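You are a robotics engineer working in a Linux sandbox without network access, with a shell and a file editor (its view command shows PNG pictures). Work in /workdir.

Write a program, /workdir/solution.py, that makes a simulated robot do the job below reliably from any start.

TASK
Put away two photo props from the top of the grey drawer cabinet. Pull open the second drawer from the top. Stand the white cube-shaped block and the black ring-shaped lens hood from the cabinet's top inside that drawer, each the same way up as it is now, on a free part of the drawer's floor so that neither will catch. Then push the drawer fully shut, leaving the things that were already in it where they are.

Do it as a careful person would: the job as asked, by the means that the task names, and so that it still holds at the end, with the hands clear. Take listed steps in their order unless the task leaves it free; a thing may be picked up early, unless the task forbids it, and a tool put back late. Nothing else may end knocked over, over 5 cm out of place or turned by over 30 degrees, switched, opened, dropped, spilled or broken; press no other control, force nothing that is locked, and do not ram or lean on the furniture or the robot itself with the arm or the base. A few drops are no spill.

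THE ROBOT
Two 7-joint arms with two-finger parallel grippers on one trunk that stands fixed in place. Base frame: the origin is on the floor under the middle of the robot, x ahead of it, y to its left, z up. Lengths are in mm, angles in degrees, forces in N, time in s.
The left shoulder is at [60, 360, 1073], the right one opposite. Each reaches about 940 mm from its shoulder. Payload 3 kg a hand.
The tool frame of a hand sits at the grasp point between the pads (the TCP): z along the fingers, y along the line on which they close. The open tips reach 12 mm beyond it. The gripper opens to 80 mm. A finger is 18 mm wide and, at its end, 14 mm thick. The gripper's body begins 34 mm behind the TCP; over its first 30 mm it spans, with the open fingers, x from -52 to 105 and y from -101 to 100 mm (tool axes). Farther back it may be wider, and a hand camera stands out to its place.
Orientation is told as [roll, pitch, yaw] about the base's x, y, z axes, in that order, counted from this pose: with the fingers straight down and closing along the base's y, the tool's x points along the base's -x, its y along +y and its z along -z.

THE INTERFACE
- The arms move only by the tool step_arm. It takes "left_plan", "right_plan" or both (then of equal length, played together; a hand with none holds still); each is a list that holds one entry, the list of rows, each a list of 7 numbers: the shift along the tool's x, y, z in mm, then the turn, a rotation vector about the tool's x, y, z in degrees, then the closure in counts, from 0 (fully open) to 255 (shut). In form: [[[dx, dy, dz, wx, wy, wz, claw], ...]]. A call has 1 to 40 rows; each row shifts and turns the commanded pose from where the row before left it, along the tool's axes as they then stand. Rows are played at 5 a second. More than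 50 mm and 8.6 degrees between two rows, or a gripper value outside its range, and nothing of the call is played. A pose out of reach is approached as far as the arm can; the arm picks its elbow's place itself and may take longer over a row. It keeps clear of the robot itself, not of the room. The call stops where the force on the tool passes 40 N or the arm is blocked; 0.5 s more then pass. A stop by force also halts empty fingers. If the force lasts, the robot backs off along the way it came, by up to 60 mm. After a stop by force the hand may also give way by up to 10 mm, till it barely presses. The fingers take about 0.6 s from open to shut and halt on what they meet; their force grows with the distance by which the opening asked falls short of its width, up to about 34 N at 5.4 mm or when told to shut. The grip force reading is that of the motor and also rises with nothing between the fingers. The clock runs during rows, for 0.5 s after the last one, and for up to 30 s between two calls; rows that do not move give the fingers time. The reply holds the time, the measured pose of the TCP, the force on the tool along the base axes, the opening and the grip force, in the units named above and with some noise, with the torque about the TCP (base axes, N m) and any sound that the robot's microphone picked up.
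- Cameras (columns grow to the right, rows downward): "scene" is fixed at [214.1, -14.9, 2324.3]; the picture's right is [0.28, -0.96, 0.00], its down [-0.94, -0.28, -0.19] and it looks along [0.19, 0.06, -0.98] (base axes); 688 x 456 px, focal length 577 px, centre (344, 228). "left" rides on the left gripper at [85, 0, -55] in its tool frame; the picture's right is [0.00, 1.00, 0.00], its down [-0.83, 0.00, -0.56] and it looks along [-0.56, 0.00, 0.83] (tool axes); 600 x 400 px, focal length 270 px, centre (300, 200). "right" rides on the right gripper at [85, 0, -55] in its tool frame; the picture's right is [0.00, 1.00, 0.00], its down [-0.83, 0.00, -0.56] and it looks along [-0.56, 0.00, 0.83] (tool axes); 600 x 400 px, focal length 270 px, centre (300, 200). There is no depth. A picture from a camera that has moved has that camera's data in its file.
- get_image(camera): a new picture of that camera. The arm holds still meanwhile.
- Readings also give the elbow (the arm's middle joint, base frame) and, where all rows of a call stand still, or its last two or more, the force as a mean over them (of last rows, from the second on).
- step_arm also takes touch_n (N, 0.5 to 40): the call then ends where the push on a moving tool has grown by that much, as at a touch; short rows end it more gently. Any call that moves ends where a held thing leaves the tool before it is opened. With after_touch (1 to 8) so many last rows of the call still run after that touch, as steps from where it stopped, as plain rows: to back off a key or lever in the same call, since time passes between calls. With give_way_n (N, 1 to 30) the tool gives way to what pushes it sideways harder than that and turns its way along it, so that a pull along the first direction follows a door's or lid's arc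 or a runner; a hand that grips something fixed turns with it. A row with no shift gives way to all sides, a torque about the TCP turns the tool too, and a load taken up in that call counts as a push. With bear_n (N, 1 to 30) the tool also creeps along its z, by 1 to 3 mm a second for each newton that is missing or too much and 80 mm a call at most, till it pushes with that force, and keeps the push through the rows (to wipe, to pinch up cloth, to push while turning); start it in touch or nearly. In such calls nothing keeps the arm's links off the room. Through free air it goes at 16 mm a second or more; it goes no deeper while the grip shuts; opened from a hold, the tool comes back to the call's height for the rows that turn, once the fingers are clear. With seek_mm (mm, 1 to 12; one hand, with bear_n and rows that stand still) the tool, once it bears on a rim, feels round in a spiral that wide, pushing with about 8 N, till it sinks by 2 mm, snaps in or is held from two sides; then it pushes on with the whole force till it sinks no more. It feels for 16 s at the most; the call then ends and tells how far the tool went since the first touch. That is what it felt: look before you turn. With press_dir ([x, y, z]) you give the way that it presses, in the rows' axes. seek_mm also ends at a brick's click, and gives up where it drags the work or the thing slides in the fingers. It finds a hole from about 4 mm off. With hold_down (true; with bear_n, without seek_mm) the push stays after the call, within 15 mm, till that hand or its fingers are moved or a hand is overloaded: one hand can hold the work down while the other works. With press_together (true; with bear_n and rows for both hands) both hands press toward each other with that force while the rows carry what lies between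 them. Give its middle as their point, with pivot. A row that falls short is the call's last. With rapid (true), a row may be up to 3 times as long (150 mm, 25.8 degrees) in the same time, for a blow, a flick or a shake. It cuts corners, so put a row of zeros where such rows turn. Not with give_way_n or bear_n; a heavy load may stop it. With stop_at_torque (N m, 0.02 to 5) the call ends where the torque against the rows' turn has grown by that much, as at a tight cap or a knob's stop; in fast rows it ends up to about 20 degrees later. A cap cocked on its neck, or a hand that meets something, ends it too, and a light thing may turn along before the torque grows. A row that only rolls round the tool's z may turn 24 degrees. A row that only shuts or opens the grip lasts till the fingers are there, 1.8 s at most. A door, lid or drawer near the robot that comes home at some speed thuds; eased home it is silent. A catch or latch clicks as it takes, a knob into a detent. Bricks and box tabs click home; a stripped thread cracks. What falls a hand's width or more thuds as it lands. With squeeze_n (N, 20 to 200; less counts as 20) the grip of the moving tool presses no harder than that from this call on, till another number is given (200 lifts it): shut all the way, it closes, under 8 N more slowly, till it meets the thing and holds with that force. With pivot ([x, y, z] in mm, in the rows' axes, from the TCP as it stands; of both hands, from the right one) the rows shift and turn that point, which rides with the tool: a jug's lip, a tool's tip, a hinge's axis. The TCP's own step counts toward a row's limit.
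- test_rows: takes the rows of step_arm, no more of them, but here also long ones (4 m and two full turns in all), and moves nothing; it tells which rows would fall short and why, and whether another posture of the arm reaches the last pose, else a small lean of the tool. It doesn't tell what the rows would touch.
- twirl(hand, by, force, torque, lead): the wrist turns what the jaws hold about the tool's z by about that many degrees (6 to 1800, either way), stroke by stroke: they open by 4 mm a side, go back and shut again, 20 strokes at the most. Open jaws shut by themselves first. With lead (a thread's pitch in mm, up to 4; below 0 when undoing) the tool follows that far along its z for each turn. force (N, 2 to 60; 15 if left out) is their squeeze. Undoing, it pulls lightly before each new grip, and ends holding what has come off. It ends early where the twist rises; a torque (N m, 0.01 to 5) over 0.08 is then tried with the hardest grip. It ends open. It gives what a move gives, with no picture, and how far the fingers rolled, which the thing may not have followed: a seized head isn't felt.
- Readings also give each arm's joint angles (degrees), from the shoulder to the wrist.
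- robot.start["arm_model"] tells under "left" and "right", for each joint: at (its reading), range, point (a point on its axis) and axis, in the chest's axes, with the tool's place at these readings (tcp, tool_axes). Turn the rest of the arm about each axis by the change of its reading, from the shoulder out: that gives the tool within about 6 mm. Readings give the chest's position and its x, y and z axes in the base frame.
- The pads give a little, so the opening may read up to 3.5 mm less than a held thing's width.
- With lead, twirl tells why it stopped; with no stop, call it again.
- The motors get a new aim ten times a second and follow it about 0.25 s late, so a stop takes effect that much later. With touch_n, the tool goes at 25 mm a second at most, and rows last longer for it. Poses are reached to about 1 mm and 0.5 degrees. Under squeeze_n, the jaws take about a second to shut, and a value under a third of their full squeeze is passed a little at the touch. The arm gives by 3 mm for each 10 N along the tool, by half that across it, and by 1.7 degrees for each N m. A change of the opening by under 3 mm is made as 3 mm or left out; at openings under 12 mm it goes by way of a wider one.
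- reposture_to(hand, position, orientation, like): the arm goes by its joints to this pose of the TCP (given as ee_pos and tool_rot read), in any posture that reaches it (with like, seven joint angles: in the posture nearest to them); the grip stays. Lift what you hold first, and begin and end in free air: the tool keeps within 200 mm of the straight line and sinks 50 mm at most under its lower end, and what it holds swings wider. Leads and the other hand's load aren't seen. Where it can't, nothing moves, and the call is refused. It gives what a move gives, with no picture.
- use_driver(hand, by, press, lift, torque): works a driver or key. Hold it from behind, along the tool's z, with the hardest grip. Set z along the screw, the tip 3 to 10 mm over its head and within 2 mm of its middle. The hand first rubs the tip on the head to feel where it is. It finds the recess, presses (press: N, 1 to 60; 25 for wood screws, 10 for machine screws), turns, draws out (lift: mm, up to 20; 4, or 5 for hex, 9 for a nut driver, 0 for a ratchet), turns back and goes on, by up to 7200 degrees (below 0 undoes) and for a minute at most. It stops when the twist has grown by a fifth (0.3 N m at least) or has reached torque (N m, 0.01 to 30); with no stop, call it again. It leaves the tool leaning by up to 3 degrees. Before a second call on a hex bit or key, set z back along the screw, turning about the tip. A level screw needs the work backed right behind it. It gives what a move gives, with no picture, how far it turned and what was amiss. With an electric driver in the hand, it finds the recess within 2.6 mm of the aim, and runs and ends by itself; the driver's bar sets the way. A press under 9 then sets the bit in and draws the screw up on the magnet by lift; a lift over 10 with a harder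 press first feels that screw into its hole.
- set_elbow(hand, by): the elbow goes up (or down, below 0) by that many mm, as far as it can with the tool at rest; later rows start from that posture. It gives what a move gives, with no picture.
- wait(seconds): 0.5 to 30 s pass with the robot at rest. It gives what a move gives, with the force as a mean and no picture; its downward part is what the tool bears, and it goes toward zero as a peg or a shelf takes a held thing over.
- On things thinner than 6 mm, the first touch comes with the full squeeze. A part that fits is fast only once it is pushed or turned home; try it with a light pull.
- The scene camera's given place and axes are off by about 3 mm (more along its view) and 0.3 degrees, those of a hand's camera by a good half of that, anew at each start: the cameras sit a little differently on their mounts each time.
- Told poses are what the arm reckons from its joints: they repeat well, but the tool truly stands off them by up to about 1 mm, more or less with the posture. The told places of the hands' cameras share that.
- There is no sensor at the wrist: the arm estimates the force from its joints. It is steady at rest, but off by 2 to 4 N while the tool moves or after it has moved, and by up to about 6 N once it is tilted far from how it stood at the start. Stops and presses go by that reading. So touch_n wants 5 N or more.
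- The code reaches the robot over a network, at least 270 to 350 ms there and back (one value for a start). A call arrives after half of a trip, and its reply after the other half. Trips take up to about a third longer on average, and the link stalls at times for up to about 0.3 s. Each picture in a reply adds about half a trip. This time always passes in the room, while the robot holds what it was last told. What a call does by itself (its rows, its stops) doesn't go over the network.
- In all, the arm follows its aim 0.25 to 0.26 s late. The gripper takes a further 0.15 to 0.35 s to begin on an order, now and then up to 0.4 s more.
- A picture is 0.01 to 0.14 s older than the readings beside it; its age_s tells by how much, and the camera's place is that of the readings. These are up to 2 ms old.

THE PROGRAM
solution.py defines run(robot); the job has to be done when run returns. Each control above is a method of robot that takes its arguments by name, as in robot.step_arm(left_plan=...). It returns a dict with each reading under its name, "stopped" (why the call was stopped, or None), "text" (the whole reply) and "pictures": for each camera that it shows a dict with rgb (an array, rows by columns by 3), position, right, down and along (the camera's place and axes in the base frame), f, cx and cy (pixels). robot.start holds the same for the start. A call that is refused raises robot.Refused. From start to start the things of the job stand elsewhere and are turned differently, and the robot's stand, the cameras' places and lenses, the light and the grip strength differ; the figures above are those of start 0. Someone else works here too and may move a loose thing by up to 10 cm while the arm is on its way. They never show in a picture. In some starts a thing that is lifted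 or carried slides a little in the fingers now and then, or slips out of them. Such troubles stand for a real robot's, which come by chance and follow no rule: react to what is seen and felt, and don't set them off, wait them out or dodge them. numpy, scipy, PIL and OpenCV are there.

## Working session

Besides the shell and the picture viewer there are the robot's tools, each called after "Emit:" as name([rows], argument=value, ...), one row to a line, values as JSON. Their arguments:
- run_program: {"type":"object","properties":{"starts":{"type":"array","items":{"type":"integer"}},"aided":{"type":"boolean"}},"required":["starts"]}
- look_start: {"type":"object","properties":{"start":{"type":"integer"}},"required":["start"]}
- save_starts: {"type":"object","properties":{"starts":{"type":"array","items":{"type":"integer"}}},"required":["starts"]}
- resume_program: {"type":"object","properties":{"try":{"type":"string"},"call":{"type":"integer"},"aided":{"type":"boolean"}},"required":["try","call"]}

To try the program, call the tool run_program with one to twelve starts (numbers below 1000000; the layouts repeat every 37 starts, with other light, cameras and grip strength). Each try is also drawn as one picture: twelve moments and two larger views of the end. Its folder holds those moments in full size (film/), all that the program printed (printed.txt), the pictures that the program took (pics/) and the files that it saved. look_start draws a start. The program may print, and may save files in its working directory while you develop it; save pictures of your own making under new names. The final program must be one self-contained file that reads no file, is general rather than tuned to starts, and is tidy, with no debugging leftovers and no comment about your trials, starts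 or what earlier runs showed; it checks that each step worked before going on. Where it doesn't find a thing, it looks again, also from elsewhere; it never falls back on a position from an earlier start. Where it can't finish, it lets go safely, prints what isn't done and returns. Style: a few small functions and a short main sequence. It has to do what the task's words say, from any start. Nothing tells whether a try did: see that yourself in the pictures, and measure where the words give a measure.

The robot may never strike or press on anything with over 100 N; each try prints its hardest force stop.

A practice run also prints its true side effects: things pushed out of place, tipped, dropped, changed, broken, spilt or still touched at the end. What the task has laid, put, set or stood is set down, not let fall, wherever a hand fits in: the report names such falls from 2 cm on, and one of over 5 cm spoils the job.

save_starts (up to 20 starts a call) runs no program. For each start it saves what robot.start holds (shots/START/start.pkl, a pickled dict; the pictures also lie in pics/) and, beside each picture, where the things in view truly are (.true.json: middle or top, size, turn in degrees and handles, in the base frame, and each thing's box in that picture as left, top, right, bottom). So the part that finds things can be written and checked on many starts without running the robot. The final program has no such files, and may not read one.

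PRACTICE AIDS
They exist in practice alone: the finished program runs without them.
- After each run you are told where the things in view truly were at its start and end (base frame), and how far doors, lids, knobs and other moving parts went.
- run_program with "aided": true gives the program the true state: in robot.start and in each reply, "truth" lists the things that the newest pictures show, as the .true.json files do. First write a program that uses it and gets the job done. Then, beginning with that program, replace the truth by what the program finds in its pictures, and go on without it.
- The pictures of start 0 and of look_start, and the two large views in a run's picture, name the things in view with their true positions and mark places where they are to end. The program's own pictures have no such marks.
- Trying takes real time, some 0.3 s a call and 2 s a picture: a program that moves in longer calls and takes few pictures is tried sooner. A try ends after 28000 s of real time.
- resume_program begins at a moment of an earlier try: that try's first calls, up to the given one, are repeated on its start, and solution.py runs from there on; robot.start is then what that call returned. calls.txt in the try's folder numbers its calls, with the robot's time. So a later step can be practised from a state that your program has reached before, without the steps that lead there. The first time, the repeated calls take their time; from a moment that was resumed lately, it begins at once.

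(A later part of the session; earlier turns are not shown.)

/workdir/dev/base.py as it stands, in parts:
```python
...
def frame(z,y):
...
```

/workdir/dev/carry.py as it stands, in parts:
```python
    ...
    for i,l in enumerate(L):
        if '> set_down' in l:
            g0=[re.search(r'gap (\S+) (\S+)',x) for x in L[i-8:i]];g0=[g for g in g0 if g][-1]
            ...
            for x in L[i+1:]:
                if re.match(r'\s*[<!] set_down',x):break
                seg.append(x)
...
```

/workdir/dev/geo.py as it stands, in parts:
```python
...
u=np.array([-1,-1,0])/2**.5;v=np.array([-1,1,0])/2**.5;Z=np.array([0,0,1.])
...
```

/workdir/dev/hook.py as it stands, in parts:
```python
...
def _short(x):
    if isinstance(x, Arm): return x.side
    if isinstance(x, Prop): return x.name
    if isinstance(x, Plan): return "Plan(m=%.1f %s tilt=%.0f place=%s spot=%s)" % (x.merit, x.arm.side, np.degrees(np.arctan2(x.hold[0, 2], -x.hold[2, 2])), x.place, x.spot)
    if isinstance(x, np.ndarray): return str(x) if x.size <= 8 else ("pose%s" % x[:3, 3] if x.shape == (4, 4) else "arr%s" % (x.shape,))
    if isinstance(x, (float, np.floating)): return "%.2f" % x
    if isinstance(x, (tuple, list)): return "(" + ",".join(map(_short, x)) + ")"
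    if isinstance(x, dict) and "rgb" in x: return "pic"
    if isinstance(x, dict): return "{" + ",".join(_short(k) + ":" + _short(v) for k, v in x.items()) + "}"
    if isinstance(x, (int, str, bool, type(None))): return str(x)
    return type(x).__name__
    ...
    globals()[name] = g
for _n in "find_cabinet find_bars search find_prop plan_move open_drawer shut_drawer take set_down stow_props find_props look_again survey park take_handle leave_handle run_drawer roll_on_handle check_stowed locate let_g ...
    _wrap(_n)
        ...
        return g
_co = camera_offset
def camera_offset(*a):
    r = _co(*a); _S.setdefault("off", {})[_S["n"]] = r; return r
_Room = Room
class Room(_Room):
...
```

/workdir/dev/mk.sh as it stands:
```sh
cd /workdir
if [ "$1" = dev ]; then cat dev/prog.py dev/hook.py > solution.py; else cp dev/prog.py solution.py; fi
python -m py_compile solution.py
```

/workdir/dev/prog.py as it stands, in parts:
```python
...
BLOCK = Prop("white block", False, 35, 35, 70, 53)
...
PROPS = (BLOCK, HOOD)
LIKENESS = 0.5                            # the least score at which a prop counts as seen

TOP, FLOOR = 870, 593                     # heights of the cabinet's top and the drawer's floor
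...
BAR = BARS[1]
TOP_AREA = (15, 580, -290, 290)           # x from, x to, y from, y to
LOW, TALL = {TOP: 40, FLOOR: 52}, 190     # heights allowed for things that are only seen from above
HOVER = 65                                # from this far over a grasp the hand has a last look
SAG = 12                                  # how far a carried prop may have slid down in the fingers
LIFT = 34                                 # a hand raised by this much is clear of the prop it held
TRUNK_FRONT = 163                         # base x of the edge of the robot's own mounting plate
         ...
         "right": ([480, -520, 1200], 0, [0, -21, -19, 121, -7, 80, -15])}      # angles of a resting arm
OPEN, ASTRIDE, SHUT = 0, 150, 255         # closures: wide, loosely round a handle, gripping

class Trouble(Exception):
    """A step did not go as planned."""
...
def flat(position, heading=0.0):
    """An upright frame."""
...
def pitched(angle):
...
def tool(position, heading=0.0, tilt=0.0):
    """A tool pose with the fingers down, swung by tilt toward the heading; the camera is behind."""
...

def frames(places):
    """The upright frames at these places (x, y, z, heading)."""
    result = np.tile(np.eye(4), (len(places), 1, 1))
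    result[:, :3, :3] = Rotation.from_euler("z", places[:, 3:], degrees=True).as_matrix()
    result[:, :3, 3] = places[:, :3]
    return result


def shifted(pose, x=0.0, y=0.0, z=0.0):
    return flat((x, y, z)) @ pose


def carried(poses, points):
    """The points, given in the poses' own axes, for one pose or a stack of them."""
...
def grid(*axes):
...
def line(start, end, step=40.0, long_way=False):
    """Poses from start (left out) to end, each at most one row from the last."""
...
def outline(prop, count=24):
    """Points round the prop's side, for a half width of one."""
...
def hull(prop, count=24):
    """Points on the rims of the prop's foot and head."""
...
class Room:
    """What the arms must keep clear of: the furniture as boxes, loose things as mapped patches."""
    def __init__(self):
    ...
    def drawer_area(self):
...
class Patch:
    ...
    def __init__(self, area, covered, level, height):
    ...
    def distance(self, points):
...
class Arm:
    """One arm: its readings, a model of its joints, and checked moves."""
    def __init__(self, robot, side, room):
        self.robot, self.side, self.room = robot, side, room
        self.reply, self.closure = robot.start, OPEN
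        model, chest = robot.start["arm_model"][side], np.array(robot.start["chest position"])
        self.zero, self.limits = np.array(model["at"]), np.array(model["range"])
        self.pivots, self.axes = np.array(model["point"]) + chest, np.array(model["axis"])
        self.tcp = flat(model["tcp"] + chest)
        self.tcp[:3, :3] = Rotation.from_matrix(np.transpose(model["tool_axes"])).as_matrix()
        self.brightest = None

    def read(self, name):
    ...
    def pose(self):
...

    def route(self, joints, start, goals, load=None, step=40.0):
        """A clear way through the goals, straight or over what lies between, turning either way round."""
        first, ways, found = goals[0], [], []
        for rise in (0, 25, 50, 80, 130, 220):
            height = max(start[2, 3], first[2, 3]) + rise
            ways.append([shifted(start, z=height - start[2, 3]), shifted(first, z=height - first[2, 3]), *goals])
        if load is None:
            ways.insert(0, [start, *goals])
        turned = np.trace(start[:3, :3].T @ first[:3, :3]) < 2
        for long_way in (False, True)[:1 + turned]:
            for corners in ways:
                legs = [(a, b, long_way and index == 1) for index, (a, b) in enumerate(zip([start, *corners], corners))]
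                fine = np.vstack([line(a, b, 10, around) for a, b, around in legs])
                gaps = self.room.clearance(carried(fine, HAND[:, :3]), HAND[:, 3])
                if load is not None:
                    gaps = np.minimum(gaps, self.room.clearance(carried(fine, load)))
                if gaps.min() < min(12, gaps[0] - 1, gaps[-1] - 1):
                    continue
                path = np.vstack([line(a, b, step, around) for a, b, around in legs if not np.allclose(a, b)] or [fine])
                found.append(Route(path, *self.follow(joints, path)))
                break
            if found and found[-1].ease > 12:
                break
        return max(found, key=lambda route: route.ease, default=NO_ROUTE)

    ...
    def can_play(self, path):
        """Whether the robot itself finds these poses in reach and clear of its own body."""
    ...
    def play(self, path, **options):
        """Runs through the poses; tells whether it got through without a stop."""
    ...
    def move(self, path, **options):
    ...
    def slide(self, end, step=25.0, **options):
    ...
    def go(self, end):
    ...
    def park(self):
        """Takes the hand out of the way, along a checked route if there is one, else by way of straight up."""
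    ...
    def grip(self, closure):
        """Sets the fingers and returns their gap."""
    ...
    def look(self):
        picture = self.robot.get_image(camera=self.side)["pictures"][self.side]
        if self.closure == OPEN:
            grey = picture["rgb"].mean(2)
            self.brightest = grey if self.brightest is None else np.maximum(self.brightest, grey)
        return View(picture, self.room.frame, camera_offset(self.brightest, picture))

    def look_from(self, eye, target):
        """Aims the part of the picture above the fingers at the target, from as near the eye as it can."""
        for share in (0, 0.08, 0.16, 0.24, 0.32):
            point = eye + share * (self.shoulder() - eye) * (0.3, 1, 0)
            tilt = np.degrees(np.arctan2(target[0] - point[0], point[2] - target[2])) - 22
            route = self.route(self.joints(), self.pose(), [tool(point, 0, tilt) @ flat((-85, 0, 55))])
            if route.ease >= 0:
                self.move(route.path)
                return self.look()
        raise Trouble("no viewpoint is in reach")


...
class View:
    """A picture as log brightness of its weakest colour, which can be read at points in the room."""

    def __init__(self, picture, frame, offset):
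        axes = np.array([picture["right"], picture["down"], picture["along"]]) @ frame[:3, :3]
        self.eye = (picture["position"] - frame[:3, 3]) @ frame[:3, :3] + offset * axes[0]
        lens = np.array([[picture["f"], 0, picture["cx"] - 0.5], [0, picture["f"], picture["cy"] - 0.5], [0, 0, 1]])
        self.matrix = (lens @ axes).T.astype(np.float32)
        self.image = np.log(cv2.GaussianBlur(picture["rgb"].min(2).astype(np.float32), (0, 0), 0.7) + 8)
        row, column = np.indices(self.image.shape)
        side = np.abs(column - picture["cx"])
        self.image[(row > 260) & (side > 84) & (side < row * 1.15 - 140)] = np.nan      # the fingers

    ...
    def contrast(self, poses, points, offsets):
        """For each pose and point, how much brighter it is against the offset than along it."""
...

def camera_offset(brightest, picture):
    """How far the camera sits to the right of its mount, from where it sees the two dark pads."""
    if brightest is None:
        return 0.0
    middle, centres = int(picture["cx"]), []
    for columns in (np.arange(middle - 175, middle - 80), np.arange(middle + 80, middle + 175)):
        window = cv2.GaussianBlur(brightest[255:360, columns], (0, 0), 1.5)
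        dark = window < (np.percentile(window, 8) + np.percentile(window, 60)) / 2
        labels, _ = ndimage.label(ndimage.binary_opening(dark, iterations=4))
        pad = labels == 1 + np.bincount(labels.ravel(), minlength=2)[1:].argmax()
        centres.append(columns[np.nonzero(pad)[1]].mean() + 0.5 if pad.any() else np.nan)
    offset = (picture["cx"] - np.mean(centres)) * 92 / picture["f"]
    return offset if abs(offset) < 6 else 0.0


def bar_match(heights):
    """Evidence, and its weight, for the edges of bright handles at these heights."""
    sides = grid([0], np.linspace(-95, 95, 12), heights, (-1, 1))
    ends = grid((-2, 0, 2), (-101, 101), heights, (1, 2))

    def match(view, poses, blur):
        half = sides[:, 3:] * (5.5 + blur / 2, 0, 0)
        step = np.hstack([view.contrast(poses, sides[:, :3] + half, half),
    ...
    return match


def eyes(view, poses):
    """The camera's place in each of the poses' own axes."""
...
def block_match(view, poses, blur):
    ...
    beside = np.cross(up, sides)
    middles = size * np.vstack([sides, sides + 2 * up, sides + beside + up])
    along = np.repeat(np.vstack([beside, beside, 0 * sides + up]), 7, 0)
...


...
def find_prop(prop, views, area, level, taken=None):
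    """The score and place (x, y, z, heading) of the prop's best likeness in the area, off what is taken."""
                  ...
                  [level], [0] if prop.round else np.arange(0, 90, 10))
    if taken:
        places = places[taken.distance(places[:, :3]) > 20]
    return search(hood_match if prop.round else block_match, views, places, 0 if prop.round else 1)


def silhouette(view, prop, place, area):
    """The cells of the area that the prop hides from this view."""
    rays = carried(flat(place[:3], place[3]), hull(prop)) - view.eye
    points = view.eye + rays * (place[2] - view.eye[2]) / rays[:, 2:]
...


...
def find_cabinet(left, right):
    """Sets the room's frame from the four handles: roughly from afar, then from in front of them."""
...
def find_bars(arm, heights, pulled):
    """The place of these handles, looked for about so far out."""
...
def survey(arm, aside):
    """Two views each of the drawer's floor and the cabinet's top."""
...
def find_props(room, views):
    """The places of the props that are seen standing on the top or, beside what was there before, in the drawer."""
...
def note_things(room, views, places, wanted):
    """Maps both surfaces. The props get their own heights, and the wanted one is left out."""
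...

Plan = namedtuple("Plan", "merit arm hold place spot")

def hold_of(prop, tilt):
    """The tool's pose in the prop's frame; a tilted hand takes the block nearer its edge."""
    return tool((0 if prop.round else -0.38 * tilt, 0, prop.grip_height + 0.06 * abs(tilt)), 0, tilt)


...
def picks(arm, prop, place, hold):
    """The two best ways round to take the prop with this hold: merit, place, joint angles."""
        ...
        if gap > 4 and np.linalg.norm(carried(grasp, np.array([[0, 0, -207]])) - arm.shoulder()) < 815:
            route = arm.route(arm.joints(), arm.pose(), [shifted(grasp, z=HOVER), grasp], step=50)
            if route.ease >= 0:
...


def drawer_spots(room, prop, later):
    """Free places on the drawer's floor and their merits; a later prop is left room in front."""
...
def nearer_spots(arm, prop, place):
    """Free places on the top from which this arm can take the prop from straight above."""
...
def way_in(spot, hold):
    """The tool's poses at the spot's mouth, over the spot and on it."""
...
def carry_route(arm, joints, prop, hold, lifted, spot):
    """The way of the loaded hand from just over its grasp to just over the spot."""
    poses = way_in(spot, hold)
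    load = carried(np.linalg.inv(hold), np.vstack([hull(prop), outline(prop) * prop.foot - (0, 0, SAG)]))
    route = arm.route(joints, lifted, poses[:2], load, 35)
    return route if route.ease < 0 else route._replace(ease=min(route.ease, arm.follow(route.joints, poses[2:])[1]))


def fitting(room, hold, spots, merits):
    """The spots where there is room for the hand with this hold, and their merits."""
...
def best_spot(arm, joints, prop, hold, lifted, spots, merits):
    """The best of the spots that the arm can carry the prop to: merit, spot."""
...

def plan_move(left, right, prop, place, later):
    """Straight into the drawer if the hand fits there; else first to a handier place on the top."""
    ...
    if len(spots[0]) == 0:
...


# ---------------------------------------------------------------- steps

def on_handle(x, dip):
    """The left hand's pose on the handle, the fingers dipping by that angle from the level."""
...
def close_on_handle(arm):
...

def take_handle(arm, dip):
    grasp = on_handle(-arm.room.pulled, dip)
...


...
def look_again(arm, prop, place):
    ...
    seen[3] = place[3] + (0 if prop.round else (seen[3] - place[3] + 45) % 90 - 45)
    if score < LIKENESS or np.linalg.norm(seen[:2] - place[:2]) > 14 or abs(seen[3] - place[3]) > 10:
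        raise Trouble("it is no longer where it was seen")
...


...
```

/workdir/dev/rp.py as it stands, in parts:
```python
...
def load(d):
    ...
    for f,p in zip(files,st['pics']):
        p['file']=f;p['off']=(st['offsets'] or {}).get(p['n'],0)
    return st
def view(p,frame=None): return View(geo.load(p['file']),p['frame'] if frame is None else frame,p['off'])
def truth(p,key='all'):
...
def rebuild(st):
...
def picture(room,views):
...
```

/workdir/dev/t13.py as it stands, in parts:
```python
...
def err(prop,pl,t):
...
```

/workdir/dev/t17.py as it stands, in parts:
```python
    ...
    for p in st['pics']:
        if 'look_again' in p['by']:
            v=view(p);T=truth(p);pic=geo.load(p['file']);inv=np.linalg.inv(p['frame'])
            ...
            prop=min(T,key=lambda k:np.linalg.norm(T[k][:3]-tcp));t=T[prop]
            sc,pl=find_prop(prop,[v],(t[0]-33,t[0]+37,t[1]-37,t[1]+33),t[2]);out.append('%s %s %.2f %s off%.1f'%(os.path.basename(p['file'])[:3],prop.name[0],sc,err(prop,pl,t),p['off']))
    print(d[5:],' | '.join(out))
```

```bash
cd /workdir; python - <<'E'
import numpy as np
PAD=np.array([(40,26),(49.9,26),(56.3,38.5),(49.9,50.2),(41.5,50.2)])*.93
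print(np.round((PAD-(0,-.82))*93/(93-2.29),1).tolist())
s=open('dev/prog.py').read()
a=s.index('def camera_offset');b=s.index('def bar_match')
s=s[:a]+'''def camera_offset(picture):
    """How far a hand's camera sits off its mount (right, down, along), from where it sees the open pads."""
    grey = np.log(cv2.GaussianBlur(picture["rgb"].mean(2).astype(np.float32), (0, 0), 1) + 8)
    edges, sides = np.linspace(PAD[:-1], PAD[1:], 8)[1:-1], np.diff(PAD, axis=0)
    outward = sides[:, ::-1] * (1, -1) / np.linalg.norm(sides, axis=1, keepdims=True)
    offset = np.zeros(3)
    for step, reach in ((1, 1.0), (0.15, 0.5)):
        tries = offset + grid(*[np.arange(-8, 9) * step] * 3)
        points = np.reshape([edges + reach * outward, edges - reach * outward], (2, 1, -1, 2))
        rays = (np.concatenate([points, points * (-1, 1)], 2) - tries[:, None, :2]) / (PAD_DEPTH - tries[:, None, 2:])
        pixels = np.float32(rays * picture["f"] + (picture["cx"] - 0.5, picture["cy"] - 0.5))
        outside, inside = (cv2.remap(grey, each, None, cv2.INTER_LINEAR) for each in pixels)
        offset = tries[np.tanh(outside - inside).sum(1).argmax()]
    return offset


'''+s[b:]
s=s.replace('''    def __init__(self, picture, frame, offset):
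        axes = np.array([picture["right"], picture["down"], picture["along"]]) @ frame[:3, :3]
        self.eye = (picture["position"] - frame[:3, 3]) @ frame[:3, :3] + offset * axes[0]''','''    def __init__(self, picture, frame):
        axes = np.array([picture["right"], picture["down"], picture["along"]]) @ frame[:3, :3]
        self.eye = (picture["position"] - frame[:3, 3]) @ frame[:3, :3] + camera_offset(picture) @ axes''')
a=s.index('        picture = self.robot.get_image(camera=self.side)');b=s.index('    def look_from')
s=s[:a]+'''        return View(self.robot.get_image(camera=self.side)["pictures"][self.side], self.room.frame)

'''+s[b:]
s=s.replace("        self.brightest = None\n","")
s=s.replace('''OPEN, ASTRIDE, SHUT =''','''PAD = np.array([(38.1, 25.6), (47.6, 25.6), (53.7, 37.5), (47.6, 48.7), (39.6, 48.7)])
PAD_DEPTH = 93                            # an open pad's outline (right, down) at this depth before its camera
OPEN, ASTRIDE, SHUT =''')
open('dev/prog.py','w').write(s)
h=open('dev/hook.py').read()
a=h.index('_co = camera_offset');b=h.index('_Room = Room')
open('dev/hook.py','w').write(h[:a]+h[b:])
r=open('dev/rp.py').read()
r=r.replace(",p['off'])",")").replace(";p['off']=(st['offsets'] or {}).get(p['n'],0)",";p['off']=0")
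open('dev/rp.py','w').write(r)
E
sed -i "s/ off%.1f'/'/; s/,p\['off'\]))/))/" dev/t17.py; python dev/t17.py runs/012* runs/016* | tr -s ' '
```

```text
[[38.1, 25.6], [47.6, 25.6], [53.7, 37.5], [47.6, 48.7], [39.6, 48.7]]
012_start0 048 w 0.64 [ 0.2 -1.2 0.2] | 080 l 0.79 [-0.4 0.5]
012_start12 045 w 0.63 [-1.4 -0.1 0.2] | 077 l 0.70 [-0.7 0.3] | 107 l 0.77 [-0.4 0.9]
012_start20 045 w 0.61 [ 0.8 -3.7 -0.9] | 072 w 0.66 [ 1.3 -2.7 0.1] | 100 w 0.64 [ 2.4 -2.8 0.9]
012_start25 045 w 0.81 [ 1.3 -0.1 0.6] | 077 w 0.82 [ 0.3 -0.7 -0.6] | 108 l 0.77 [ 1.1 -0.5]
016_start1 045 w 0.75 [1.5 0.5 1.6] | 076 w 0.71 [ 0.3 -1.3 0.7] | 102 l 0.68 [0. 0.9]
016_start10 044 w 0.68 [-0.9 -0.3 0.5] | 071 l 0.80 [-0.4 0.8]
016_start11 048 w 0.80 [ 2.2 -0.7 0.8]
016_start13 045 w 0.56 [ 1.7 -4.2 0.1] | 065 w 0.53 [ 0.4 0.6 -0.3] | 092 w 0.75 [ 0.5 -2. -0.5] | 117 l 0.77 [-0.3 -1.3]
016_start2 044 w 0.63 [-1.1 -0.3 0.1] | 072 l 0.79 [-0.3 0.4] | 096 l 0.78 [-0.5 -0.2]
016_start20 044 w 0.64 [ 1.6 -3.4 0.2] | 071 l 0.76 [ 1.7 -1. ]
016_start3 045 w 0.63 [ 0. 1.8 -0.7] | 073 l 0.76 [0.7 1.2]
016_start5 046 w 0.70 [ 1.8 -1.7 -0.3] | 073 l 0.75 [ 0. -0.7]
016_start6 045 w 0.69 [0.4 1. 0.1] | 073 l 0.64 [0.3 0.7]
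016_start7 045 w 0.81 [-0.9 -0.3 0.5] | 073 l 0.75 [-0.7 -0.7]
016_start8 045 w 0.60 [1. 0. 0.9]
016_start9 046 w 0.65 [-0.5 -0.5 1.4] | 074 l 0.78 [ 0. -0.7]
```

```bash
cd /workdir; cat > dev/t20.py <<'E'
from rp import *
from t13 import err
C=[]
for d in sys.argv[1:]:
    st=load(d)
    for p in st['pics']:
        if 'look_again' in p['by']:
            v=view(p);T=truth(p);pic=geo.load(p['file']);inv=np.linalg.inv(p['frame'])
            tcp=v.eye+inv[:3,:3]@(np.array(pic['along'])*93.2+np.array(pic['down'])*39.8)-(0,0,65)
            prop=min(T,key=lambda k:np.linalg.norm(T[k][:3]-tcp));t=T[prop]
            if prop is BLOCK:C.append((v,t))
def mk(cut,soft):
  def block_match(view, poses, blur):
    sides, up, size = outline(BLOCK, 4), np.array([0, 0, 1.0]), BLOCK.foot
    beside = np.cross(up, sides)
    middles = (size-cut) * np.vstack([sides-up, sides + up, sides + beside])+size*up
    along = np.repeat(np.vstack([beside, beside, 0 * sides + up]), 7, 0)
    across = np.repeat(np.vstack([sides - up / 2, sides + up / 2, (sides + beside) * 0.8]), 7, 0)
    points = np.repeat(middles, 7, 0) + along * np.resize(np.linspace(-0.8, 0.8, 7), (84, 1)) * size
    reach = blur * np.resize([0.4, 1.3, 0.8], (84, 1))
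    crossing, running = (np.abs(view.contrast(poses, points, way * reach)) for way in (across, along))
    facing = eyes(view, poses) @ sides.T > size
    weights = np.hstack([facing, 1 - facing * 0.5, 0.7 * (facing ^ np.roll(facing, -1, 1))])
    return (crossing - running) / (crossing + running + soft), np.repeat(weights, 7, 1)
  return block_match
for cut in (0,.5,1,1.5):
  for soft in (.03,.08):
    prog.block_match=mk(cut,soft);E=[]
    for v,t in C:
        sc,pl=find_prop(BLOCK,[v],(t[0]-33,t[0]+37,t[1]-37,t[1]+33),t[2]);e=err(BLOCK,pl,t);u=(t[:2]-v.eye[:2]);u/=np.linalg.norm(u)
        E.append([sc,e[:2]@u,u[0]*e[1]-u[1]*e[0],e[2]])
    E=np.array(E);np.set_printoptions(precision=2);print(cut,soft,E.mean(0),E.std(0),'min',E[:,0].min().round(2),np.abs(E).max(0))
E
python dev/t20.py runs/012* runs/016*
```

```text
0 0.03 [0.68 1.3  0.05 0.25] [0.08 1.64 0.68 0.64] min 0.53 [0.82 4.52 1.99 1.58]
0 0.08 [ 0.59  1.46 -0.04  0.1 ] [0.09 1.37 0.66 0.76] min 0.41 [0.74 4.05 1.74 2.3 ]
0.5 0.03 [0.73 1.25 0.14 0.  ] [0.08 1.26 0.61 0.84] min 0.5 [0.85 3.61 1.98 1.82]
0.5 0.08 [ 0.63  1.15  0.02 -0.02] [0.09 1.25 0.62 0.7 ] min 0.44 [0.76 3.76 1.82 1.8 ]
1 0.03 [ 0.72  1.26  0.01 -0.15] [0.09 1.37 0.7  0.93] min 0.49 [0.82 4.35 1.8  2.12]
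1 0.08 [ 0.62  1.19  0.08 -0.2 ] [0.09 1.41 0.89 0.8 ] min 0.38 [0.72 4.3  2.13 2.42]
1.5 0.03 [ 0.65  0.89  0.35 -0.4 ] [0.09 1.79 1.02 2.1 ] min 0.42 [0.78 6.3  2.28 9.12]
1.5 0.08 [ 0.54  0.39  0.19 -0.31] [0.09 1.16 1.16 1.08] min 0.29 [0.67 3.49 2.56 3.02]
```

```bash
cd /workdir; python - <<'E'
s=open('dev/prog.py').read()
def rep(a,b):
    global s
    assert s.count(a)==1,(a,s.count(a)); s=s.replace(a,b)
rep("middles = size * np.vstack([sides, sides + 2 * up, sides + beside + up])","middles = (size - 0.5) * np.vstack([sides - up, sides + up, sides + beside]) + size * up")
rep("if score < LIKENESS or np.linalg","if score < 0.8 * LIKENESS or np.linalg")
rep('''    """The tool's pose in the prop's frame; a tilted hand takes the block nearer its edge."""
    return tool((0 if prop.round else -0.38 * tilt, 0, prop.grip_height + 0.06 * abs(tilt)), 0, tilt)''',
'''    """The tool's pose in the prop's frame: over its middle, as far as a tilted hand can get there."""
    if prop.round:
        return tool((0, 0, prop.grip_height), 0, tilt)
    beyond = tilt - np.clip(tilt, -30, 30)
    return tool((-0.6 * beyond, 0, prop.grip_height + 0.45 * np.clip(abs(tilt) - 20, 0, 10)), 0, tilt)''')
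rep('''    def route(self, joints, start, goals, load=None, step=40.0):
        """A clear way through the goals, straight or over what lies between, turning either way round."""
        first, ways, found = goals[0], [], []
        for rise in (0, 25, 50, 80, 130, 220):
            height = max(start[2, 3], first[2, 3]) + rise
            ways.append([shifted(start, z=height - start[2, 3]), shifted(first, z=height - first[2, 3]), *goals])''',
'''    def route(self, joints, start, goals, load=None, via=()):
        """A clear way through the goals, straight or over what lies between, turning either way round."""
        first, ways, found = goals[0], [], []
        for rise in (0, 25, 50, 80, 130, 220):
            height = max(start[2, 3], first[2, 3]) + rise
            ways.append([shifted(pose, z=height - pose[2, 3]) for pose in (start, *via, first)] + list(goals))''')
rep("path = np.vstack([line(a, b, step, around) for a","path = np.vstack([line(a, b, 45, around) for a")
rep("[shifted(grasp, z=HOVER), grasp], step=50)","[shifted(grasp, z=HOVER), grasp])")
rep('''    """The way of the loaded hand from just over its grasp to just over the spot."""
    poses = way_in(spot, hold)
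''','''    """The way of the loaded hand from just over its grasp to just over the spot. It turns while the prop is
    low over the top and crosses the edge squarely, so that a prop that slips is likely to land flat."""
    poses = way_in(spot, hold)
    brink = [flat((BRINK, spot[1], TOP), spot[3]) @ hold] if spot[2] < TOP < lifted[2, 3] else []
''')
rep("route = arm.route(joints, lifted, poses[:2], load, 35)","route = arm.route(joints, lifted, poses[:2], load, brink)")
rep("HOVER = 65 ","BRINK = 55                                # x of the last place where a prop can stand safely on the top\nHOVER = 65 ")
rep('''    if taken:
        places = places''','''    if taken and prop.round:
        places = places''')
open('dev/prog.py','w').write(s)
E
cat dev/all10.sh; cat dev/t10.py; time sh dev/all10.sh
```

```text
cd /workdir; export OMP_NUM_THREADS=1 OPENBLAS_NUM_THREADS=1
python dev/t10.py $(seq 0 12) > /tmp/a.txt 2>&1 & python dev/t10.py $(seq 13 25) > /tmp/b.txt 2>&1; wait; cat /tmp/a.txt /tmp/b.txt | tr -s ' ' | tr '\n' '|' | sed 's/|\([0-9]\)/\n\1/g'
# offline planner test on saved layouts with maps from a real run
import sys,time,json,pickle,glob;sys.path.insert(0,'dev')
from prog import *
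import geo,prog
np.set_printoptions(precision=1,suppress=True,linewidth=200)
d='runs/009_start0/'
st=pickle.load(open(d+'state.pkl','rb'))
P=[geo.load(f) for f in sorted(glob.glob(d+'pics/*_left.png'))]
V=[View(p,st['frame'],1.3) for p in P]
r0=Room();r0.frame=st['frame'];r0.pulled=st['pulled']
_,dcov=map_things(V[2:4],r0.drawer_area(),FLOOR,{})
known={e:find_prop(e,V[4:6],TOP_AREA,TOP)[1] for e in (BLOCK,HOOD)}
tdark,tcov=map_things(V[4:6],TOP_AREA,TOP,known);tcov[:30,:30]=0;tdark[:30,:30]=0
EASE=[]
class Rb: pass
def setup(s):
    S=pickle.load(open(f'shots/{s}/start.pkl','rb'))
    T=sum([json.load(open(f'shots/{s}/pics/000_{c}.true.json'))['things'] for c in ['scene','left','right']],[])
    H=[t for t in T if t['name'].startswith('second')][0]['handles'][0]
    room=Room();room.frame=flat((H[0],H[1],0),45);inv=np.linalg.inv(room.frame)
    pl={}
    for prop,key in((BLOCK,'block'),(HOOD,'fifty-five millimetre lens')):
        t=[t for t in T if key in t['name']]
        if t: pl[prop]=np.r_[carried(inv,np.array([t[0]['centre']],float))[0,:2],TOP,(t[0]['yaw']-45)%90 if not prop.round else 0]
    rb=Rb();rb.start=S
    return room,Arm(rb,'left',room),Arm(rb,'right',room),pl,H
def put(arm,joints):
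    pose=arm.room.frame@arm.chain(joints)[0]
    arm.reply=dict(arm.reply);arm.reply[arm.side+'_ee_pos']=pose[:3,3];arm.reply[arm.side+'_joint angles']=joints
    arm.reply[arm.side+'_tool_rot']=Rotation.from_matrix(pose[:3,:3]@np.diag([-1.,1,-1])).as_euler('xyz',degrees=True)
def fake(arm):
    def move(path,**k):
        r=arm.follow(arm.joints(),path)
        if r[1]<0: raise Trouble('ik')
        EASE.append(r[1])
        put(arm,r[0])
    def rep(hand,position,orientation,like):
        g=np.linalg.inv(arm.room.frame)@tool(position,orientation[2])
        like=np.array(like,float);put(arm,arm.follow(like,line(arm.chain(like)[0],g))[0]);arm.reply['stopped']=None;return arm.reply
    arm.robot=Rb();arm.robot.reposture_to=rep
    arm.move=move;arm.play=lambda path,**k:put(arm,arm.follow(arm.joints(),path)[0]);arm.look=lambda:None
def maps(room,pl,wanted):
    a=room.drawer_area();n=cells(a,0).shape[0]
    cov=np.vstack([dcov,np.zeros((50,dcov.shape[1]),bool)])[:n]
    room.things[FLOOR]=[Patch(a,cov,FLOOR,LOW[FLOOR])]+[Patch(a,footprint(p,x,a),FLOOR,p.height) for p,x in pl.items() if x[2]==FLOOR]
    room.things[TOP]=[Patch(TOP_AREA,tcov,TOP,LOW[TOP]),Patch(TOP_AREA,ndimage.binary_dilation(tdark,iterations=4),TOP,TALL)]+[Patch(TOP_AREA,footprint(p,x,TOP_AREA),TOP,p.height) for p,x in pl.items() if x[2]==TOP and p is not wanted]
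def trial(s,change=None,pulled=None):
    room,L,R,pl,H=setup(s);fake(L);fake(R)
    if change: change(pl)
    out=[]
    R.rest();L.rest()
    room.pulled=pulled or min(370,10*int((35+(H[0]-172)*2**.5-297)/10))
    print(s,H[:2],room.pulled)
    for prop,other in((BLOCK,HOOD),(HOOD,None)):
        if prop not in pl: continue
        for k in range(4):
            maps(room,pl,prop);survey(L,0);t=time.time()
            try: plan=plan_move(L,R,prop,pl[prop],other)
            except Trouble as e: print('   FAIL',prop.name,e,round(time.time()-t,1));return False
            print('   ',prop.name[:5],plan.arm.side[0],'m %.0f tilt %.0f'%(plan.merit,np.degrees(np.arctan2(plan.hold[0,2],-plan.hold[2,2]))),plan.place[[0,1,3]],plan.spot,'gaps %.0f %.0f %.0f'%(hand_gaps(room,(flat(plan.place[:3],plan.place[3])@plan.hold)[None],[0])[0],room.clearance(carried(frames(plan.spot[None]),hull(prop)),standing_on=plan.spot[2])[0],hand_gaps(room,way_in(plan.spot,plan.hold),[0]).min()),'cpu %.1f'%(time.time()-t))
            A=plan.arm;g=flat(plan.place[:3],plan.place[3])@plan.hold
            A.go(shifted(g,z=HOVER));A.slide(g);A.slide(shifted(g,z=LIFT));A.move(carry_route(A,A.joints(),prop,plan.hold,A.pose(),plan.spot).path);A.slide(way_in(plan.spot,plan.hold)[0]);A.slide(shifted(A.pose(),z=40))
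            print('ease %.0f'%min(EASE),'J3 %.0f'%A.joints()[2]);EASE.clear()
            if A is R: R.park()
            pl[prop]=plan.spot.copy()
            if plan.spot[2]==FLOOR: break
        else: print('   FAIL loops');return False
    return True
if __name__=='__main__':
    for s in map(int,sys.argv[1:]):
        try: trial(s)
        except Exception as e: print('   EXC',repr(e))
Traceback (most recent call last):| File "/workdir/dev/t10.py", line 9, in <module>| V=[View(p,st['frame'],1.3) for p in P]| ~~~~^^^^^^^^^^^^^^^^^^^|TypeError: View.__init__() takes 3 positional arguments but 4 were given|Traceback (most recent call last):| File "/workdir/dev/t10.py", line 9, in <module>| V=[View(p,st['frame'],1.3) for p in P]| ~~~~^^^^^^^^^^^^^^^^^^^|TypeError: View.__init__() takes 3 positional arguments but 4 were given|
real	0m0.400s
user	0m0.650s
sys	0m0.069s
```

```bash
cd /workdir; sed -i "s/View(p,st\['frame'\],1.3)/View(p,st['frame'])/; s/min(370,10/min(400,10/" dev/t10.py; time sh dev/all10.sh | sed 's/gaps//g; s/cpu [0-9.]*//g; s/J3 [-0-9]*//g; s/ 593\.//g; s/\.[0-9]*//g' | tr -s ' '
```

```text
0 [641, 76] 400| white l m 152 tilt 0 [ 43 198 286 ] [-73 42 0] 40 27 15 |ease 30 | lens l m 127 tilt -20 [361 17 165 ] [-181 62 -40] 16 22 11 |ease 30 
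1 [641, 146] 400| white l m 110 tilt -30 [ 58 -176 196 ] [ -85 82 -140] 24 34 16 |ease 6 | lens l m 69 tilt -30 [432 7 150 ] [ -43 -128 -180] 16 32 7 |ease 13 
2 [641, 146] 400| white l m 152 tilt 0 [119 -12 233 ] [-73 82 20] 40 38 14 |ease 27 | lens l m 134 tilt -10 [283 -9 195 ] [-175 52 40] 16 32 9 |ease 25 
3 [747, 111] 400| white l m 111 tilt 30 [ 42 -127 255 ] [-67 32 -20] 13 29 17 |ease 11 | lens l m 118 tilt -20 [196 -15 135 ] [-175 52 -180] 16 31 9 |ease 19 
4 [677, 111] 400| white l m 153 tilt 0 [ 49 130 298 ] [-73 82 20] 40 38 14 |ease 30 | lens l m 144 tilt 0 [ 47 -75 180 ] [-175 72 40] 17 25 13 |ease 26 
5 [677, 40] 400| white l m 153 tilt 0 [ 43 38 239 ] [-73 82 20] 31 38 14 |ease 22 | lens l m 123 tilt -20 [347 50 165 ] [-175 52 -180] 16 31 9 |ease 22 
6 [641, 146] 400| white l m 147 tilt 0 [ 52 121 353 ] [-73 42 0] 40 27 15 |ease 22 | lens l m 80 tilt -30 [420 -17 135] [-169 52 -180] 16 22 7 |ease 8 
7 [677, 182] 400| white l m 138 tilt 20 [280 -31 278 ] [-73 82 20] 39 38 20 |ease 17 | lens l m 141 tilt 0 [340 137 330 ] [-175 72 40] 17 25 13 |ease 21 
8 [677, 111] 400| white l m 152 tilt 0 [ 48 72 242 ] [-73 82 20] 40 38 14 |ease 30 | lens l m 102 tilt -30 [411 52 150 ] [-169 52 -180] 11 27 7 |ease 16 
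9 [641, 146] 400| white l m 153 tilt 0 [166 -24 283 ] [-73 82 20] 40 38 14 |ease 27 | lens l m 126 tilt 10 [357 46 300 ] [-181 42 160] 16 24 9 |ease 21 
10 [677, 111] 400| white l m 142 tilt 10 [ 43 -132 281 ] [-73 82 20] 11 38 23 |ease 25 | lens l m 136 tilt 0 [360 137 345 ] [-175 72 40] 17 25 13 |ease 19 
11 [641, 76] 400| white l m 153 tilt 0 [ 50 113 258 ] [-73 82 20] 40 38 14 |ease 30 | lens l m 134 tilt -10 [292 -8 165 ] [-175 52 40] 16 32 9 |ease 27 
12 [677, 111] 400| white l m 137 tilt 0 [ 58 -10 320 ] [-73 82 20] 5 38 14 |ease 27 | lens l m 56 tilt -46 [451 46 165 ] [305 105 870 195] 5 111 16 |ease 11 | lens l m 149 tilt 0 [305 105 285] [-175 72 40] 17 25 13 |ease 27 
13 [641, 146] 400| white l m 6 tilt 38 [ 134 -264 286 ] [255 30 870 286] 7 48 29 |ease 3 | white l m 153 tilt 0 [255 30 286] [-73 82 20] 27 38 14 |ease 27 | lens l m 149 tilt 0 [142 -12 285 ] [-175 72 40] 17 25 13 |ease 27 
14 [641, 76] 400| white l m 113 tilt 30 [ 62 -230 278 ] [-73 82 20] 15 38 22 |ease 13 | lens l m 112 tilt -30 [403 -3 150 ] [-169 52 -180] 16 27 7 |ease 20 
15 [641, 76] 400| white l m 151 tilt 0 [ 46 195 339 ] [-73 42 0] 40 27 15 |ease 27 | lens l m 140 tilt 0 [368 130 0 ] [-175 62 20] 17 27 11 |ease 24 
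16 [712, 76] 400| white l m 153 tilt 0 [ 60 152 274 ] [-73 82 20] 40 38 14 |ease 14 | lens l m 130 tilt -10 [207 -7 135 ] [-175 62 -180] 16 27 12 |ease 14 
17 [677, 182] 400| white l m 147 tilt 0 [75 -4 10 ] [-73 42 0] 40 27 15 |ease 23 | lens l m 143 tilt 0 [338 147 330 ] [-175 62 20] 17 27 11 |ease 24 
18 [677, 111] 400| white r m 66 tilt 38 [ 59 -189 22 ] [130 105 870 -8] 17 78 29 |ease 15 | white l m 153 tilt 0 [130 105 262] [-73 82 20] 40 38 14 |ease 30 | lens l m 132 tilt 10 [204 -41 285 ] [-181 42 160] 16 24 9 |ease 26 
19 [712, 147] 400| white l m 151 tilt 0 [ 87 -9 286 ] [-73 82 20] 18 38 14 |ease 29 | lens l m 105 tilt -30 [286 -27 135 ] [-169 52 -180] 16 27 7 |ease 14 
20 [606, 111] 350| white l m 95 tilt 20 [ 65 -21 15 ] [-53 52 0] 28 30 16 |ease 7 | lens l m 117 tilt 0 [292 3 285 ] [-143 52 0] 17 16 8 |ease 24 
21 [606, 111] 350| white l m 102 tilt 30 [ 68 -164 272 ] [-41 82 20] 5 31 11 |ease 22 | lens l m 71 tilt -30 [436 -26 150 ] [-119 52 -180] 16 10 7 |ease 11 
22 [677, 182] 400| white l m 149 tilt 0 [ 40 -58 273 ] [-73 82 20] 16 38 14 |ease 30 | lens l m 95 tilt -30 [359 -6 150 ] [-169 52 -180] 16 27 7 |ease 8 
23 [641, 76] 400| white l m 152 tilt 0 [ 43 77 301 ] [-73 82 20] 20 38 14 |ease 29 | lens l m 145 tilt 0 [205 -11 270 ] [-175 72 40] 17 25 13 |ease 21 
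24 [677, 111] 400| white l m 153 tilt 0 [ 63 144 273 ] [-73 82 20] 40 38 14 |ease 30 | lens l m 144 tilt 0 [206 -8 270 ] [-175 72 40] 17 25 13 |ease 22 
25 [606, 182] 350| white l m 70 tilt -46 [ 182 -253 154 ] [155 30 870 184] 9 94 43 |ease 20 | white l m 96 tilt 20 [155 30 364] [-53 72 20] 31 36 15 |ease 4 | lens l m 79 tilt 20 [426 19 330 ] [-143 42 0] 16 13 8 |ease 6 |
real	2m8.525s
user	3m45.438s
sys	0m16.211s
```

```bash
cd /workdir; cat > dev/t21.py <<'E'
# score statistics of surveys
from rp import *
from t13 import err
from multiprocessing import Pool
def one(d):
    st=load(d);out=[]
    for room,views,places,waiting,P in rebuild(st):
        T=truth(P[-1])
        for prop in PROPS:
            for lv,area,taken in((TOP,TOP_AREA,None),(FLOOR,room.drawer_area(),room.contents)):
                sc,pl=find_prop(prop,views[lv],area,lv,taken);t=T.get(prop)
                ok=t is not None and abs(t[2]-lv)<4
                out.append((prop.name[0],lv,ok,sc,np.abs(err(prop,pl,t)[:2]).max() if ok else 0,d[5:],pl))
    return out
if __name__=='__main__':
    R=sum(Pool(2).map(one,sys.argv[1:]),[])
    for k in 'wl':
        for lv in(TOP,FLOOR):
            a=sorted([r for r in R if r[:3]==(k,lv,True)],key=lambda r:r[3]);b=sorted([r for r in R if r[:3]==(k,lv,False)],key=lambda r:-r[3])
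            print(k,lv,len(a),'true',[('%.2f'%r[3],r[5]) for r in a[:3]],'med %.2f'%a[len(a)//2][3],'maxerr %.1f'%max(r[4] for r in a),'\n    false',[('%.2f'%r[3],r[5],r[6][:2]) for r in b[:2]])
E
OMP_NUM_THREADS=1 python dev/t21.py runs/012* runs/016*
```

```text
w 870 22 true [('0.63', '012_start25'), ('0.65', '016_start13'), ('0.66', '016_start13')] med 0.74 maxerr 4.2 
    false [('0.42', '012_start20', array([470.2, 202.1])), ('0.38', '012_start12', array([466. , 201.4]))]
w 593 29 true [('0.53', '016_start8'), ('0.58', '012_start12'), ('0.58', '016_start5')] med 0.61 maxerr 3.4 
    false [('0.75', '012_start20', array([-210.,  207.])), ('0.73', '012_start20', array([-209.7,  205.8]))]
l 870 42 true [('0.61', '016_start10'), ('0.61', '016_start10'), ('0.65', '016_start8')] med 0.74 maxerr 6.0 
    false [('0.41', '016_start9', array([468. , 198.8])), ('0.40', '016_start1', array([467.6, 201.7]))]
l 593 13 true [('0.66', '016_start10'), ('0.68', '012_start25'), ('0.69', '012_start12')] med 0.70 maxerr 3.2 
    false [('0.45', '012_start20', array([ -5.4, 164.2])), ('0.44', '012_start20', array([ -5.1, 163.8]))]
```

```bash
cd /workdir; python - <<'E'
s=open('dev/prog.py').read()
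def rep(a,b):
    global s
    assert s.count(a)==1,(a,s.count(a)); s=s.replace(a,b)
rep("LIKENESS = 0.5                            # the least score at which a prop counts as seen",
    "LIKENESS = 0.45                           # the least score at which a prop counts as seen")
rep("if score < 0.8 * LIKENESS or np.linalg","if score < LIKENESS or np.linalg")
rep('Plan = namedtuple("Plan", "merit arm hold place spot")','Plan = namedtuple("Plan", "merit arm tilt place spot")')
a=s.index('def plan_move');b=s.index('# ---------------------------------------------------------------- steps')
s=s[:a]+'''def plan_move(left, right, prop, place, later, failed):
    """Straight into the drawer if the hand fits there, else first to a handier place on the top; or None."""
    spots = drawer_spots(left.room, prop, later)
    barred = [(plan.arm, plan.tilt) for plan in failed if np.linalg.norm(plan.place[:3] - place[:3]) < 15]
    for arm, direct in ((left, True), (left, False), (right, False)):
        plans = []
        for tilt in (0, 10, -10, 20, -20, 30, -30) + (() if direct else (-38, 38, -46)):
            hold = hold_of(prop, tilt)
            for merit, turned, joints in [] if (arm, tilt) in barred else picks(arm, prop, place, hold):
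                choice = fitting(arm.room, hold, *(spots if direct else nearer_spots(left, prop, turned)))
                more, spot = best_spot(arm, joints, prop, hold, shifted(frames(turned) @ hold, z=LIFT), *choice)
                if spot is not None:
                    plans.append(Plan(merit + more - 0.4 * abs(tilt), arm, tilt, turned, spot))
        if plans or place[2] == FLOOR or len(spots[0]) == 0:
            break
    return max(plans, key=lambda plan: plan.merit, default=None)


'''+s[b:]
a=s.index('def frames(places)');b=s.index('def shifted')
s=s[:a]+'''def frames(places):
    """The upright frame at a place (x, y, z, heading), or those at a stack of places."""
    result = np.tile(np.eye(4), (*places.shape[:-1], 1, 1))
    result[..., :3, :3] = Rotation.from_rotvec(places[..., 3:] * (0, 0, 1), degrees=True).as_matrix()
    result[..., :3, 3] = places[..., :3]
    return result


'''+s[b:]
s=s.replace("flat(place[:3], place[3])","frames(place)")
a=s.index('def take_handle');
s=s[:a]+'''def take_handle(arm):
    wide = arm.room.pulled > AJAR
    grasp = on_handle(-arm.room.pulled, 43 if wide else 25)
    arm.go(shifted(grasp @ flat((0, 0, -45)), x=-15, z=130) if wide else shifted(grasp, x=-130, z=60))
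    arm.closure = ASTRIDE
    arm.slide(grasp @ flat((0, 0, -35)))
    arm.slide(grasp, 5, touch_n=9)
    close_on_handle(arm)


def roll_on_handle(arm, angle):
    """Swings the hand round the bar: steeper to clear the robot's body, flatter to clear the cabinet."""
    run_drawer(arm, AJAR + 10)
    arm.grip(200)
    bar = flat((arm.pose() @ flat((0, 0, 2)))[:3, 3])
    arm.slide(bar @ pitched(-angle) @ np.linalg.inv(bar) @ arm.pose())
    close_on_handle(arm)


def run_drawer(arm, pulled):
    """Slides the held drawer until it is so far out."""
    start = arm.pose()
    try:
        arm.slide(shifted(start, x=arm.room.pulled - pulled), 14, give_way_n=8, touch_n=20)
    finally:
        arm.room.pulled -= arm.pose()[0, 3] - start[0, 3]
    if not 7 < arm.read("finger_gap") < 16:
        raise Trouble("the handle slipped out of the fingers")


def leave_handle(arm):
    if arm.closure != OPEN:
        arm.grip(ASTRIDE)
        arm.slide(arm.pose() @ flat((0, 0, -35)))
        arm.slide(shifted(arm.pose(), *((-10, 0, 130) if arm.room.pulled > AJAR else (-90, 0, 50))))
        arm.grip(OPEN)


def pull(arm):
    """Draws the held drawer out as far as the arm can go and the robot's body leaves room."""
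    room = arm.room
    if room.pulled <= AJAR:
        roll_on_handle(arm, 18)
    for pulled in range(400, WIDE, -10):
        corners = carried(room.frame, grid([35 - pulled], (-297, 297), [0]))
        end = shifted(arm.pose(), x=room.pulled - pulled)
        away = end @ flat((0, 0, -40))
        if corners[:, 0].min() > TRUNK_FRONT + 9 and arm.can_play([end, away, shifted(away, x=-10, z=130)]):
            return run_drawer(arm, pulled)
    raise Trouble("the arm cannot draw it out far enough")


def push(arm):
    """Eases the held drawer home until it meets its stop."""
    room = arm.room
    if room.pulled > AJAR:
        roll_on_handle(arm, -18)
    run_drawer(arm, min(15, room.pulled))
    arm.play(line(arm.pose(), shifted(arm.pose(), x=room.pulled + 12), 2), touch_n=12)
    room.pulled = 0.0


def work_drawer(arm, stroke, least, most):
    """Makes the stroke until the handle is seen to be between so far out."""
    room = arm.room
    room.things[FLOOR] = []
    for attempt in range(4):
        room.pulled = -find_bars(arm, [BAR], room.pulled)[0]
        if attempt and least < room.pulled < most:
            return
        if attempt == 3:
            raise Trouble(f"the drawer stays {room.pulled:.0f} mm out")
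        try:
            take_handle(arm)
            stroke(arm)
        except Trouble as trouble:
            print(f"drawer: {trouble}")
        leave_handle(arm)


def look_again(arm, prop, place):
    """The prop's place as the hand sees it from close by, with the heading that is nearest to the given one."""
    area = (place[0] - 35, place[0] + 35, place[1] - 35, place[1] + 35)
    score, seen = find_prop(prop, [arm.look()], area, place[2])
    seen[3] = place[3] + (0 if prop.round else (seen[3] - place[3] + 45) % 90 - 45)
    if score < LIKENESS or np.linalg.norm(seen[:2] - place[:2]) > 14 or abs(seen[3] - place[3]) > 10:
        raise Trouble("it is no longer where it was seen")
    return seen


def holds(arm, prop):
    return 2 * prop.head - 8 < arm.read("finger_gap") < 2 * prop.foot + 3 and arm.read("finger_force") > 8


def take(plan, prop):
    """Closes the fingers on the prop; returns the hold as it came out."""
    arm, hold = plan.arm, hold_of(prop, plan.tilt)
    arm.go(shifted(frames(plan.place) @ hold, z=HOVER))
    frame = frames(look_again(arm, prop, plan.place))
    arm.slide(shifted(frame @ hold, z=HOVER - 10))
    arm.slide(frame @ hold, 5, touch_n=7)
    arm.grip(SHUT)
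    if not holds(arm, prop):
        raise Trouble("the fingers missed it")
    hold = np.linalg.inv(frame) @ arm.pose()
    hold[1, 3] = 0
    return hold


def carry(arm, prop, hold, spot):
    """Lifts the prop and brings it just over the spot; tells whether it is still in the fingers."""
    lifted = shifted(arm.pose(), z=LIFT)
    path, _, ease = carry_route(arm, arm.joints(), prop, hold, lifted, spot)
    if ease < 0:
        raise Trouble("there is no clear way to carry it")
    try:
        arm.move(np.vstack([line(arm.pose(), lifted, 12), path]))
    except Trouble:
        if holds(arm, prop):
            raise
    return holds(arm, prop)


def touch_down(arm, depth):
    """Lowers the hand by up to that much; tells whether something stopped it."""
    return not arm.play(line(arm.pose(), shifted(arm.pose(), z=-depth), 3), touch_n=7)


def set_down(arm, hold, spot):
    """Lowers the prop till it touches, lets go and draws back."""
    if not touch_down(arm, LIFT + 10):
        raise Trouble("it met no floor")
    arm.grip(OPEN)
    mouth, over, _ = way_in(spot, hold)
    arm.move(np.vstack([line(arm.pose(), over, 10), line(over, mouth, 15), line(mouth, shifted(mouth, z=40))]))


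def let_go(arm, prop):
    """Ends a move that went wrong: sets down what is still held, and lifts the open hand away."""
    if arm.closure == SHUT and holds(arm, prop):
        touch_down(arm, 400)
    arm.grip(OPEN)
    arm.play(line(arm.pose(), shifted(arm.pose(), z=LIFT), 10), touch_n=10)


def move_prop(plan, prop, failed):
    """Carries out the plan and tells whether the prop was set down. A plan that can't be kept to is noted."""
    arm = plan.arm
    try:
        hold = take(plan, prop)
        if carry(arm, prop, hold, plan.spot):
            set_down(arm, hold, plan.spot)
            return True
        print(f"{prop.name}: it slipped out of the fingers")
    except (Trouble, arm.robot.Refused) as trouble:
        print(f"{prop.name}: {trouble}")
        failed.append(plan)
    let_go(arm, prop)
    return False


def stands_free(room, prop, place):
    return place[2] == FLOOR and room.contents.distance(carried(frames(place), hull(prop))).min() > 0


def stow_props(left, right):
    """Looks, moves the first prop that is not yet stowed, and so on till both are seen in the drawer."""
    room, asides, placed, failed = left.room, [0], set(), []
    for _ in range(20):
        views = survey(left, asides[-1])
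        places = find_props(room, views)
        free = {prop for prop, place in places.items() if stands_free(room, prop, place)}
        waiting = [prop for prop in PROPS if prop not in placed & free]
        if not waiting:
            return
        prop, later = (waiting + [None])[:2]
        if prop not in places and len(asides) < 3:
            asides.append(70 if len(asides) == 1 else -70)
            continue
        if prop not in places or len(failed) > 5:
            raise Trouble(f"the {prop.name} " + ("cannot be moved" if prop in places else "is not to be seen"))
        note_things(room, views, places, prop)
        plan = plan_move(left, right, prop, places[prop], later, failed)
        if plan is None and prop not in free:
            raise Trouble(f"there is no way to bring the {prop.name} to a free place")
        placed.discard(prop)
        if plan is None or move_prop(plan, prop, failed):
            placed.add(prop)
        if plan and plan.arm is right:
            right.park()
    raise Trouble("too many moves went wrong")


def run(robot):
    room = Room()
    left, right = Arm(robot, "left", room), Arm(robot, "right", room)
    steps = {"finding the cabinet": lambda: find_cabinet(left, right),
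             "opening the drawer": lambda: work_drawer(left, pull, WIDE, 460),
             "standing the props in it": lambda: stow_props(left, right),
             "shutting the drawer": lambda: work_drawer(left, push, -10, 5),
             "drawing the hand back": left.park}
    for done, step in enumerate(steps.values()):
        try:
            step()
        except (Trouble, robot.Refused) as trouble:
            print(f"Not done: {', '.join(list(steps)[done:])} ({trouble})")
            for arm in (left, right):
                if arm.closure != OPEN:
                    arm.grip(OPEN)
            return
'''
rep("BRINK = 55 ","AJAR, WIDE = 100, 280                     # how far out the drawer is where the hand turns on its handle, and when open\nBRINK = 55 ")
open('dev/prog.py','w').write(s)
h=open('dev/hook.py').read()
h=h.replace("np.degrees(np.arctan2(x.hold[0, 2], -x.hold[2, 2]))","x.tilt").replace("open_drawer shut_drawer take set_down","pull push work_drawer take carry set_down")
open('dev/hook.py','w').write(h)
t=open('dev/t10.py').read()
t=t.replace("try: plan=plan_move(L,R,prop,pl[prop],other)\n            except Trouble as e: print('   FAIL',prop.name,e,round(time.time()-t,1));return False","plan=plan_move(L,R,prop,pl[prop],other,[])\n            if plan is None: print('   FAIL',prop.name,round(time.time()-t,1));return False\n            hold=hold_of(prop,plan.tilt)").replace("plan.hold","hold")
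open('dev/t10.py','w').write(t)
c=open('dev/carry.py').read()
c=c.replace("if '> set_down' in l","if '> carry' in l").replace(r"re.match(r'\s*[<!] set_down',x)",r"re.match(r'\s*([<!] set_down|> let_go)',x)")
open('dev/carry.py','w').write(c)
E
python dev/t10.py 4 | tr -s ' '; sh dev/mk.sh dev; cp dev/prog.py dev/prog_v4.py
```

```text
4 [677.0, 111.0] 400
 white l m 153 tilt 0 [ 49.5 130.1 298. ] [-73. 82. 593. 20.] gaps 40 38 14 cpu 8.9
ease 30 J3 -44
 lens l m 144 tilt 0 [ 47.4 -75.7 180. ] [-175. 72. 593. 40.] gaps 17 25 13 cpu 2.5
ease 26 J3 -53
```

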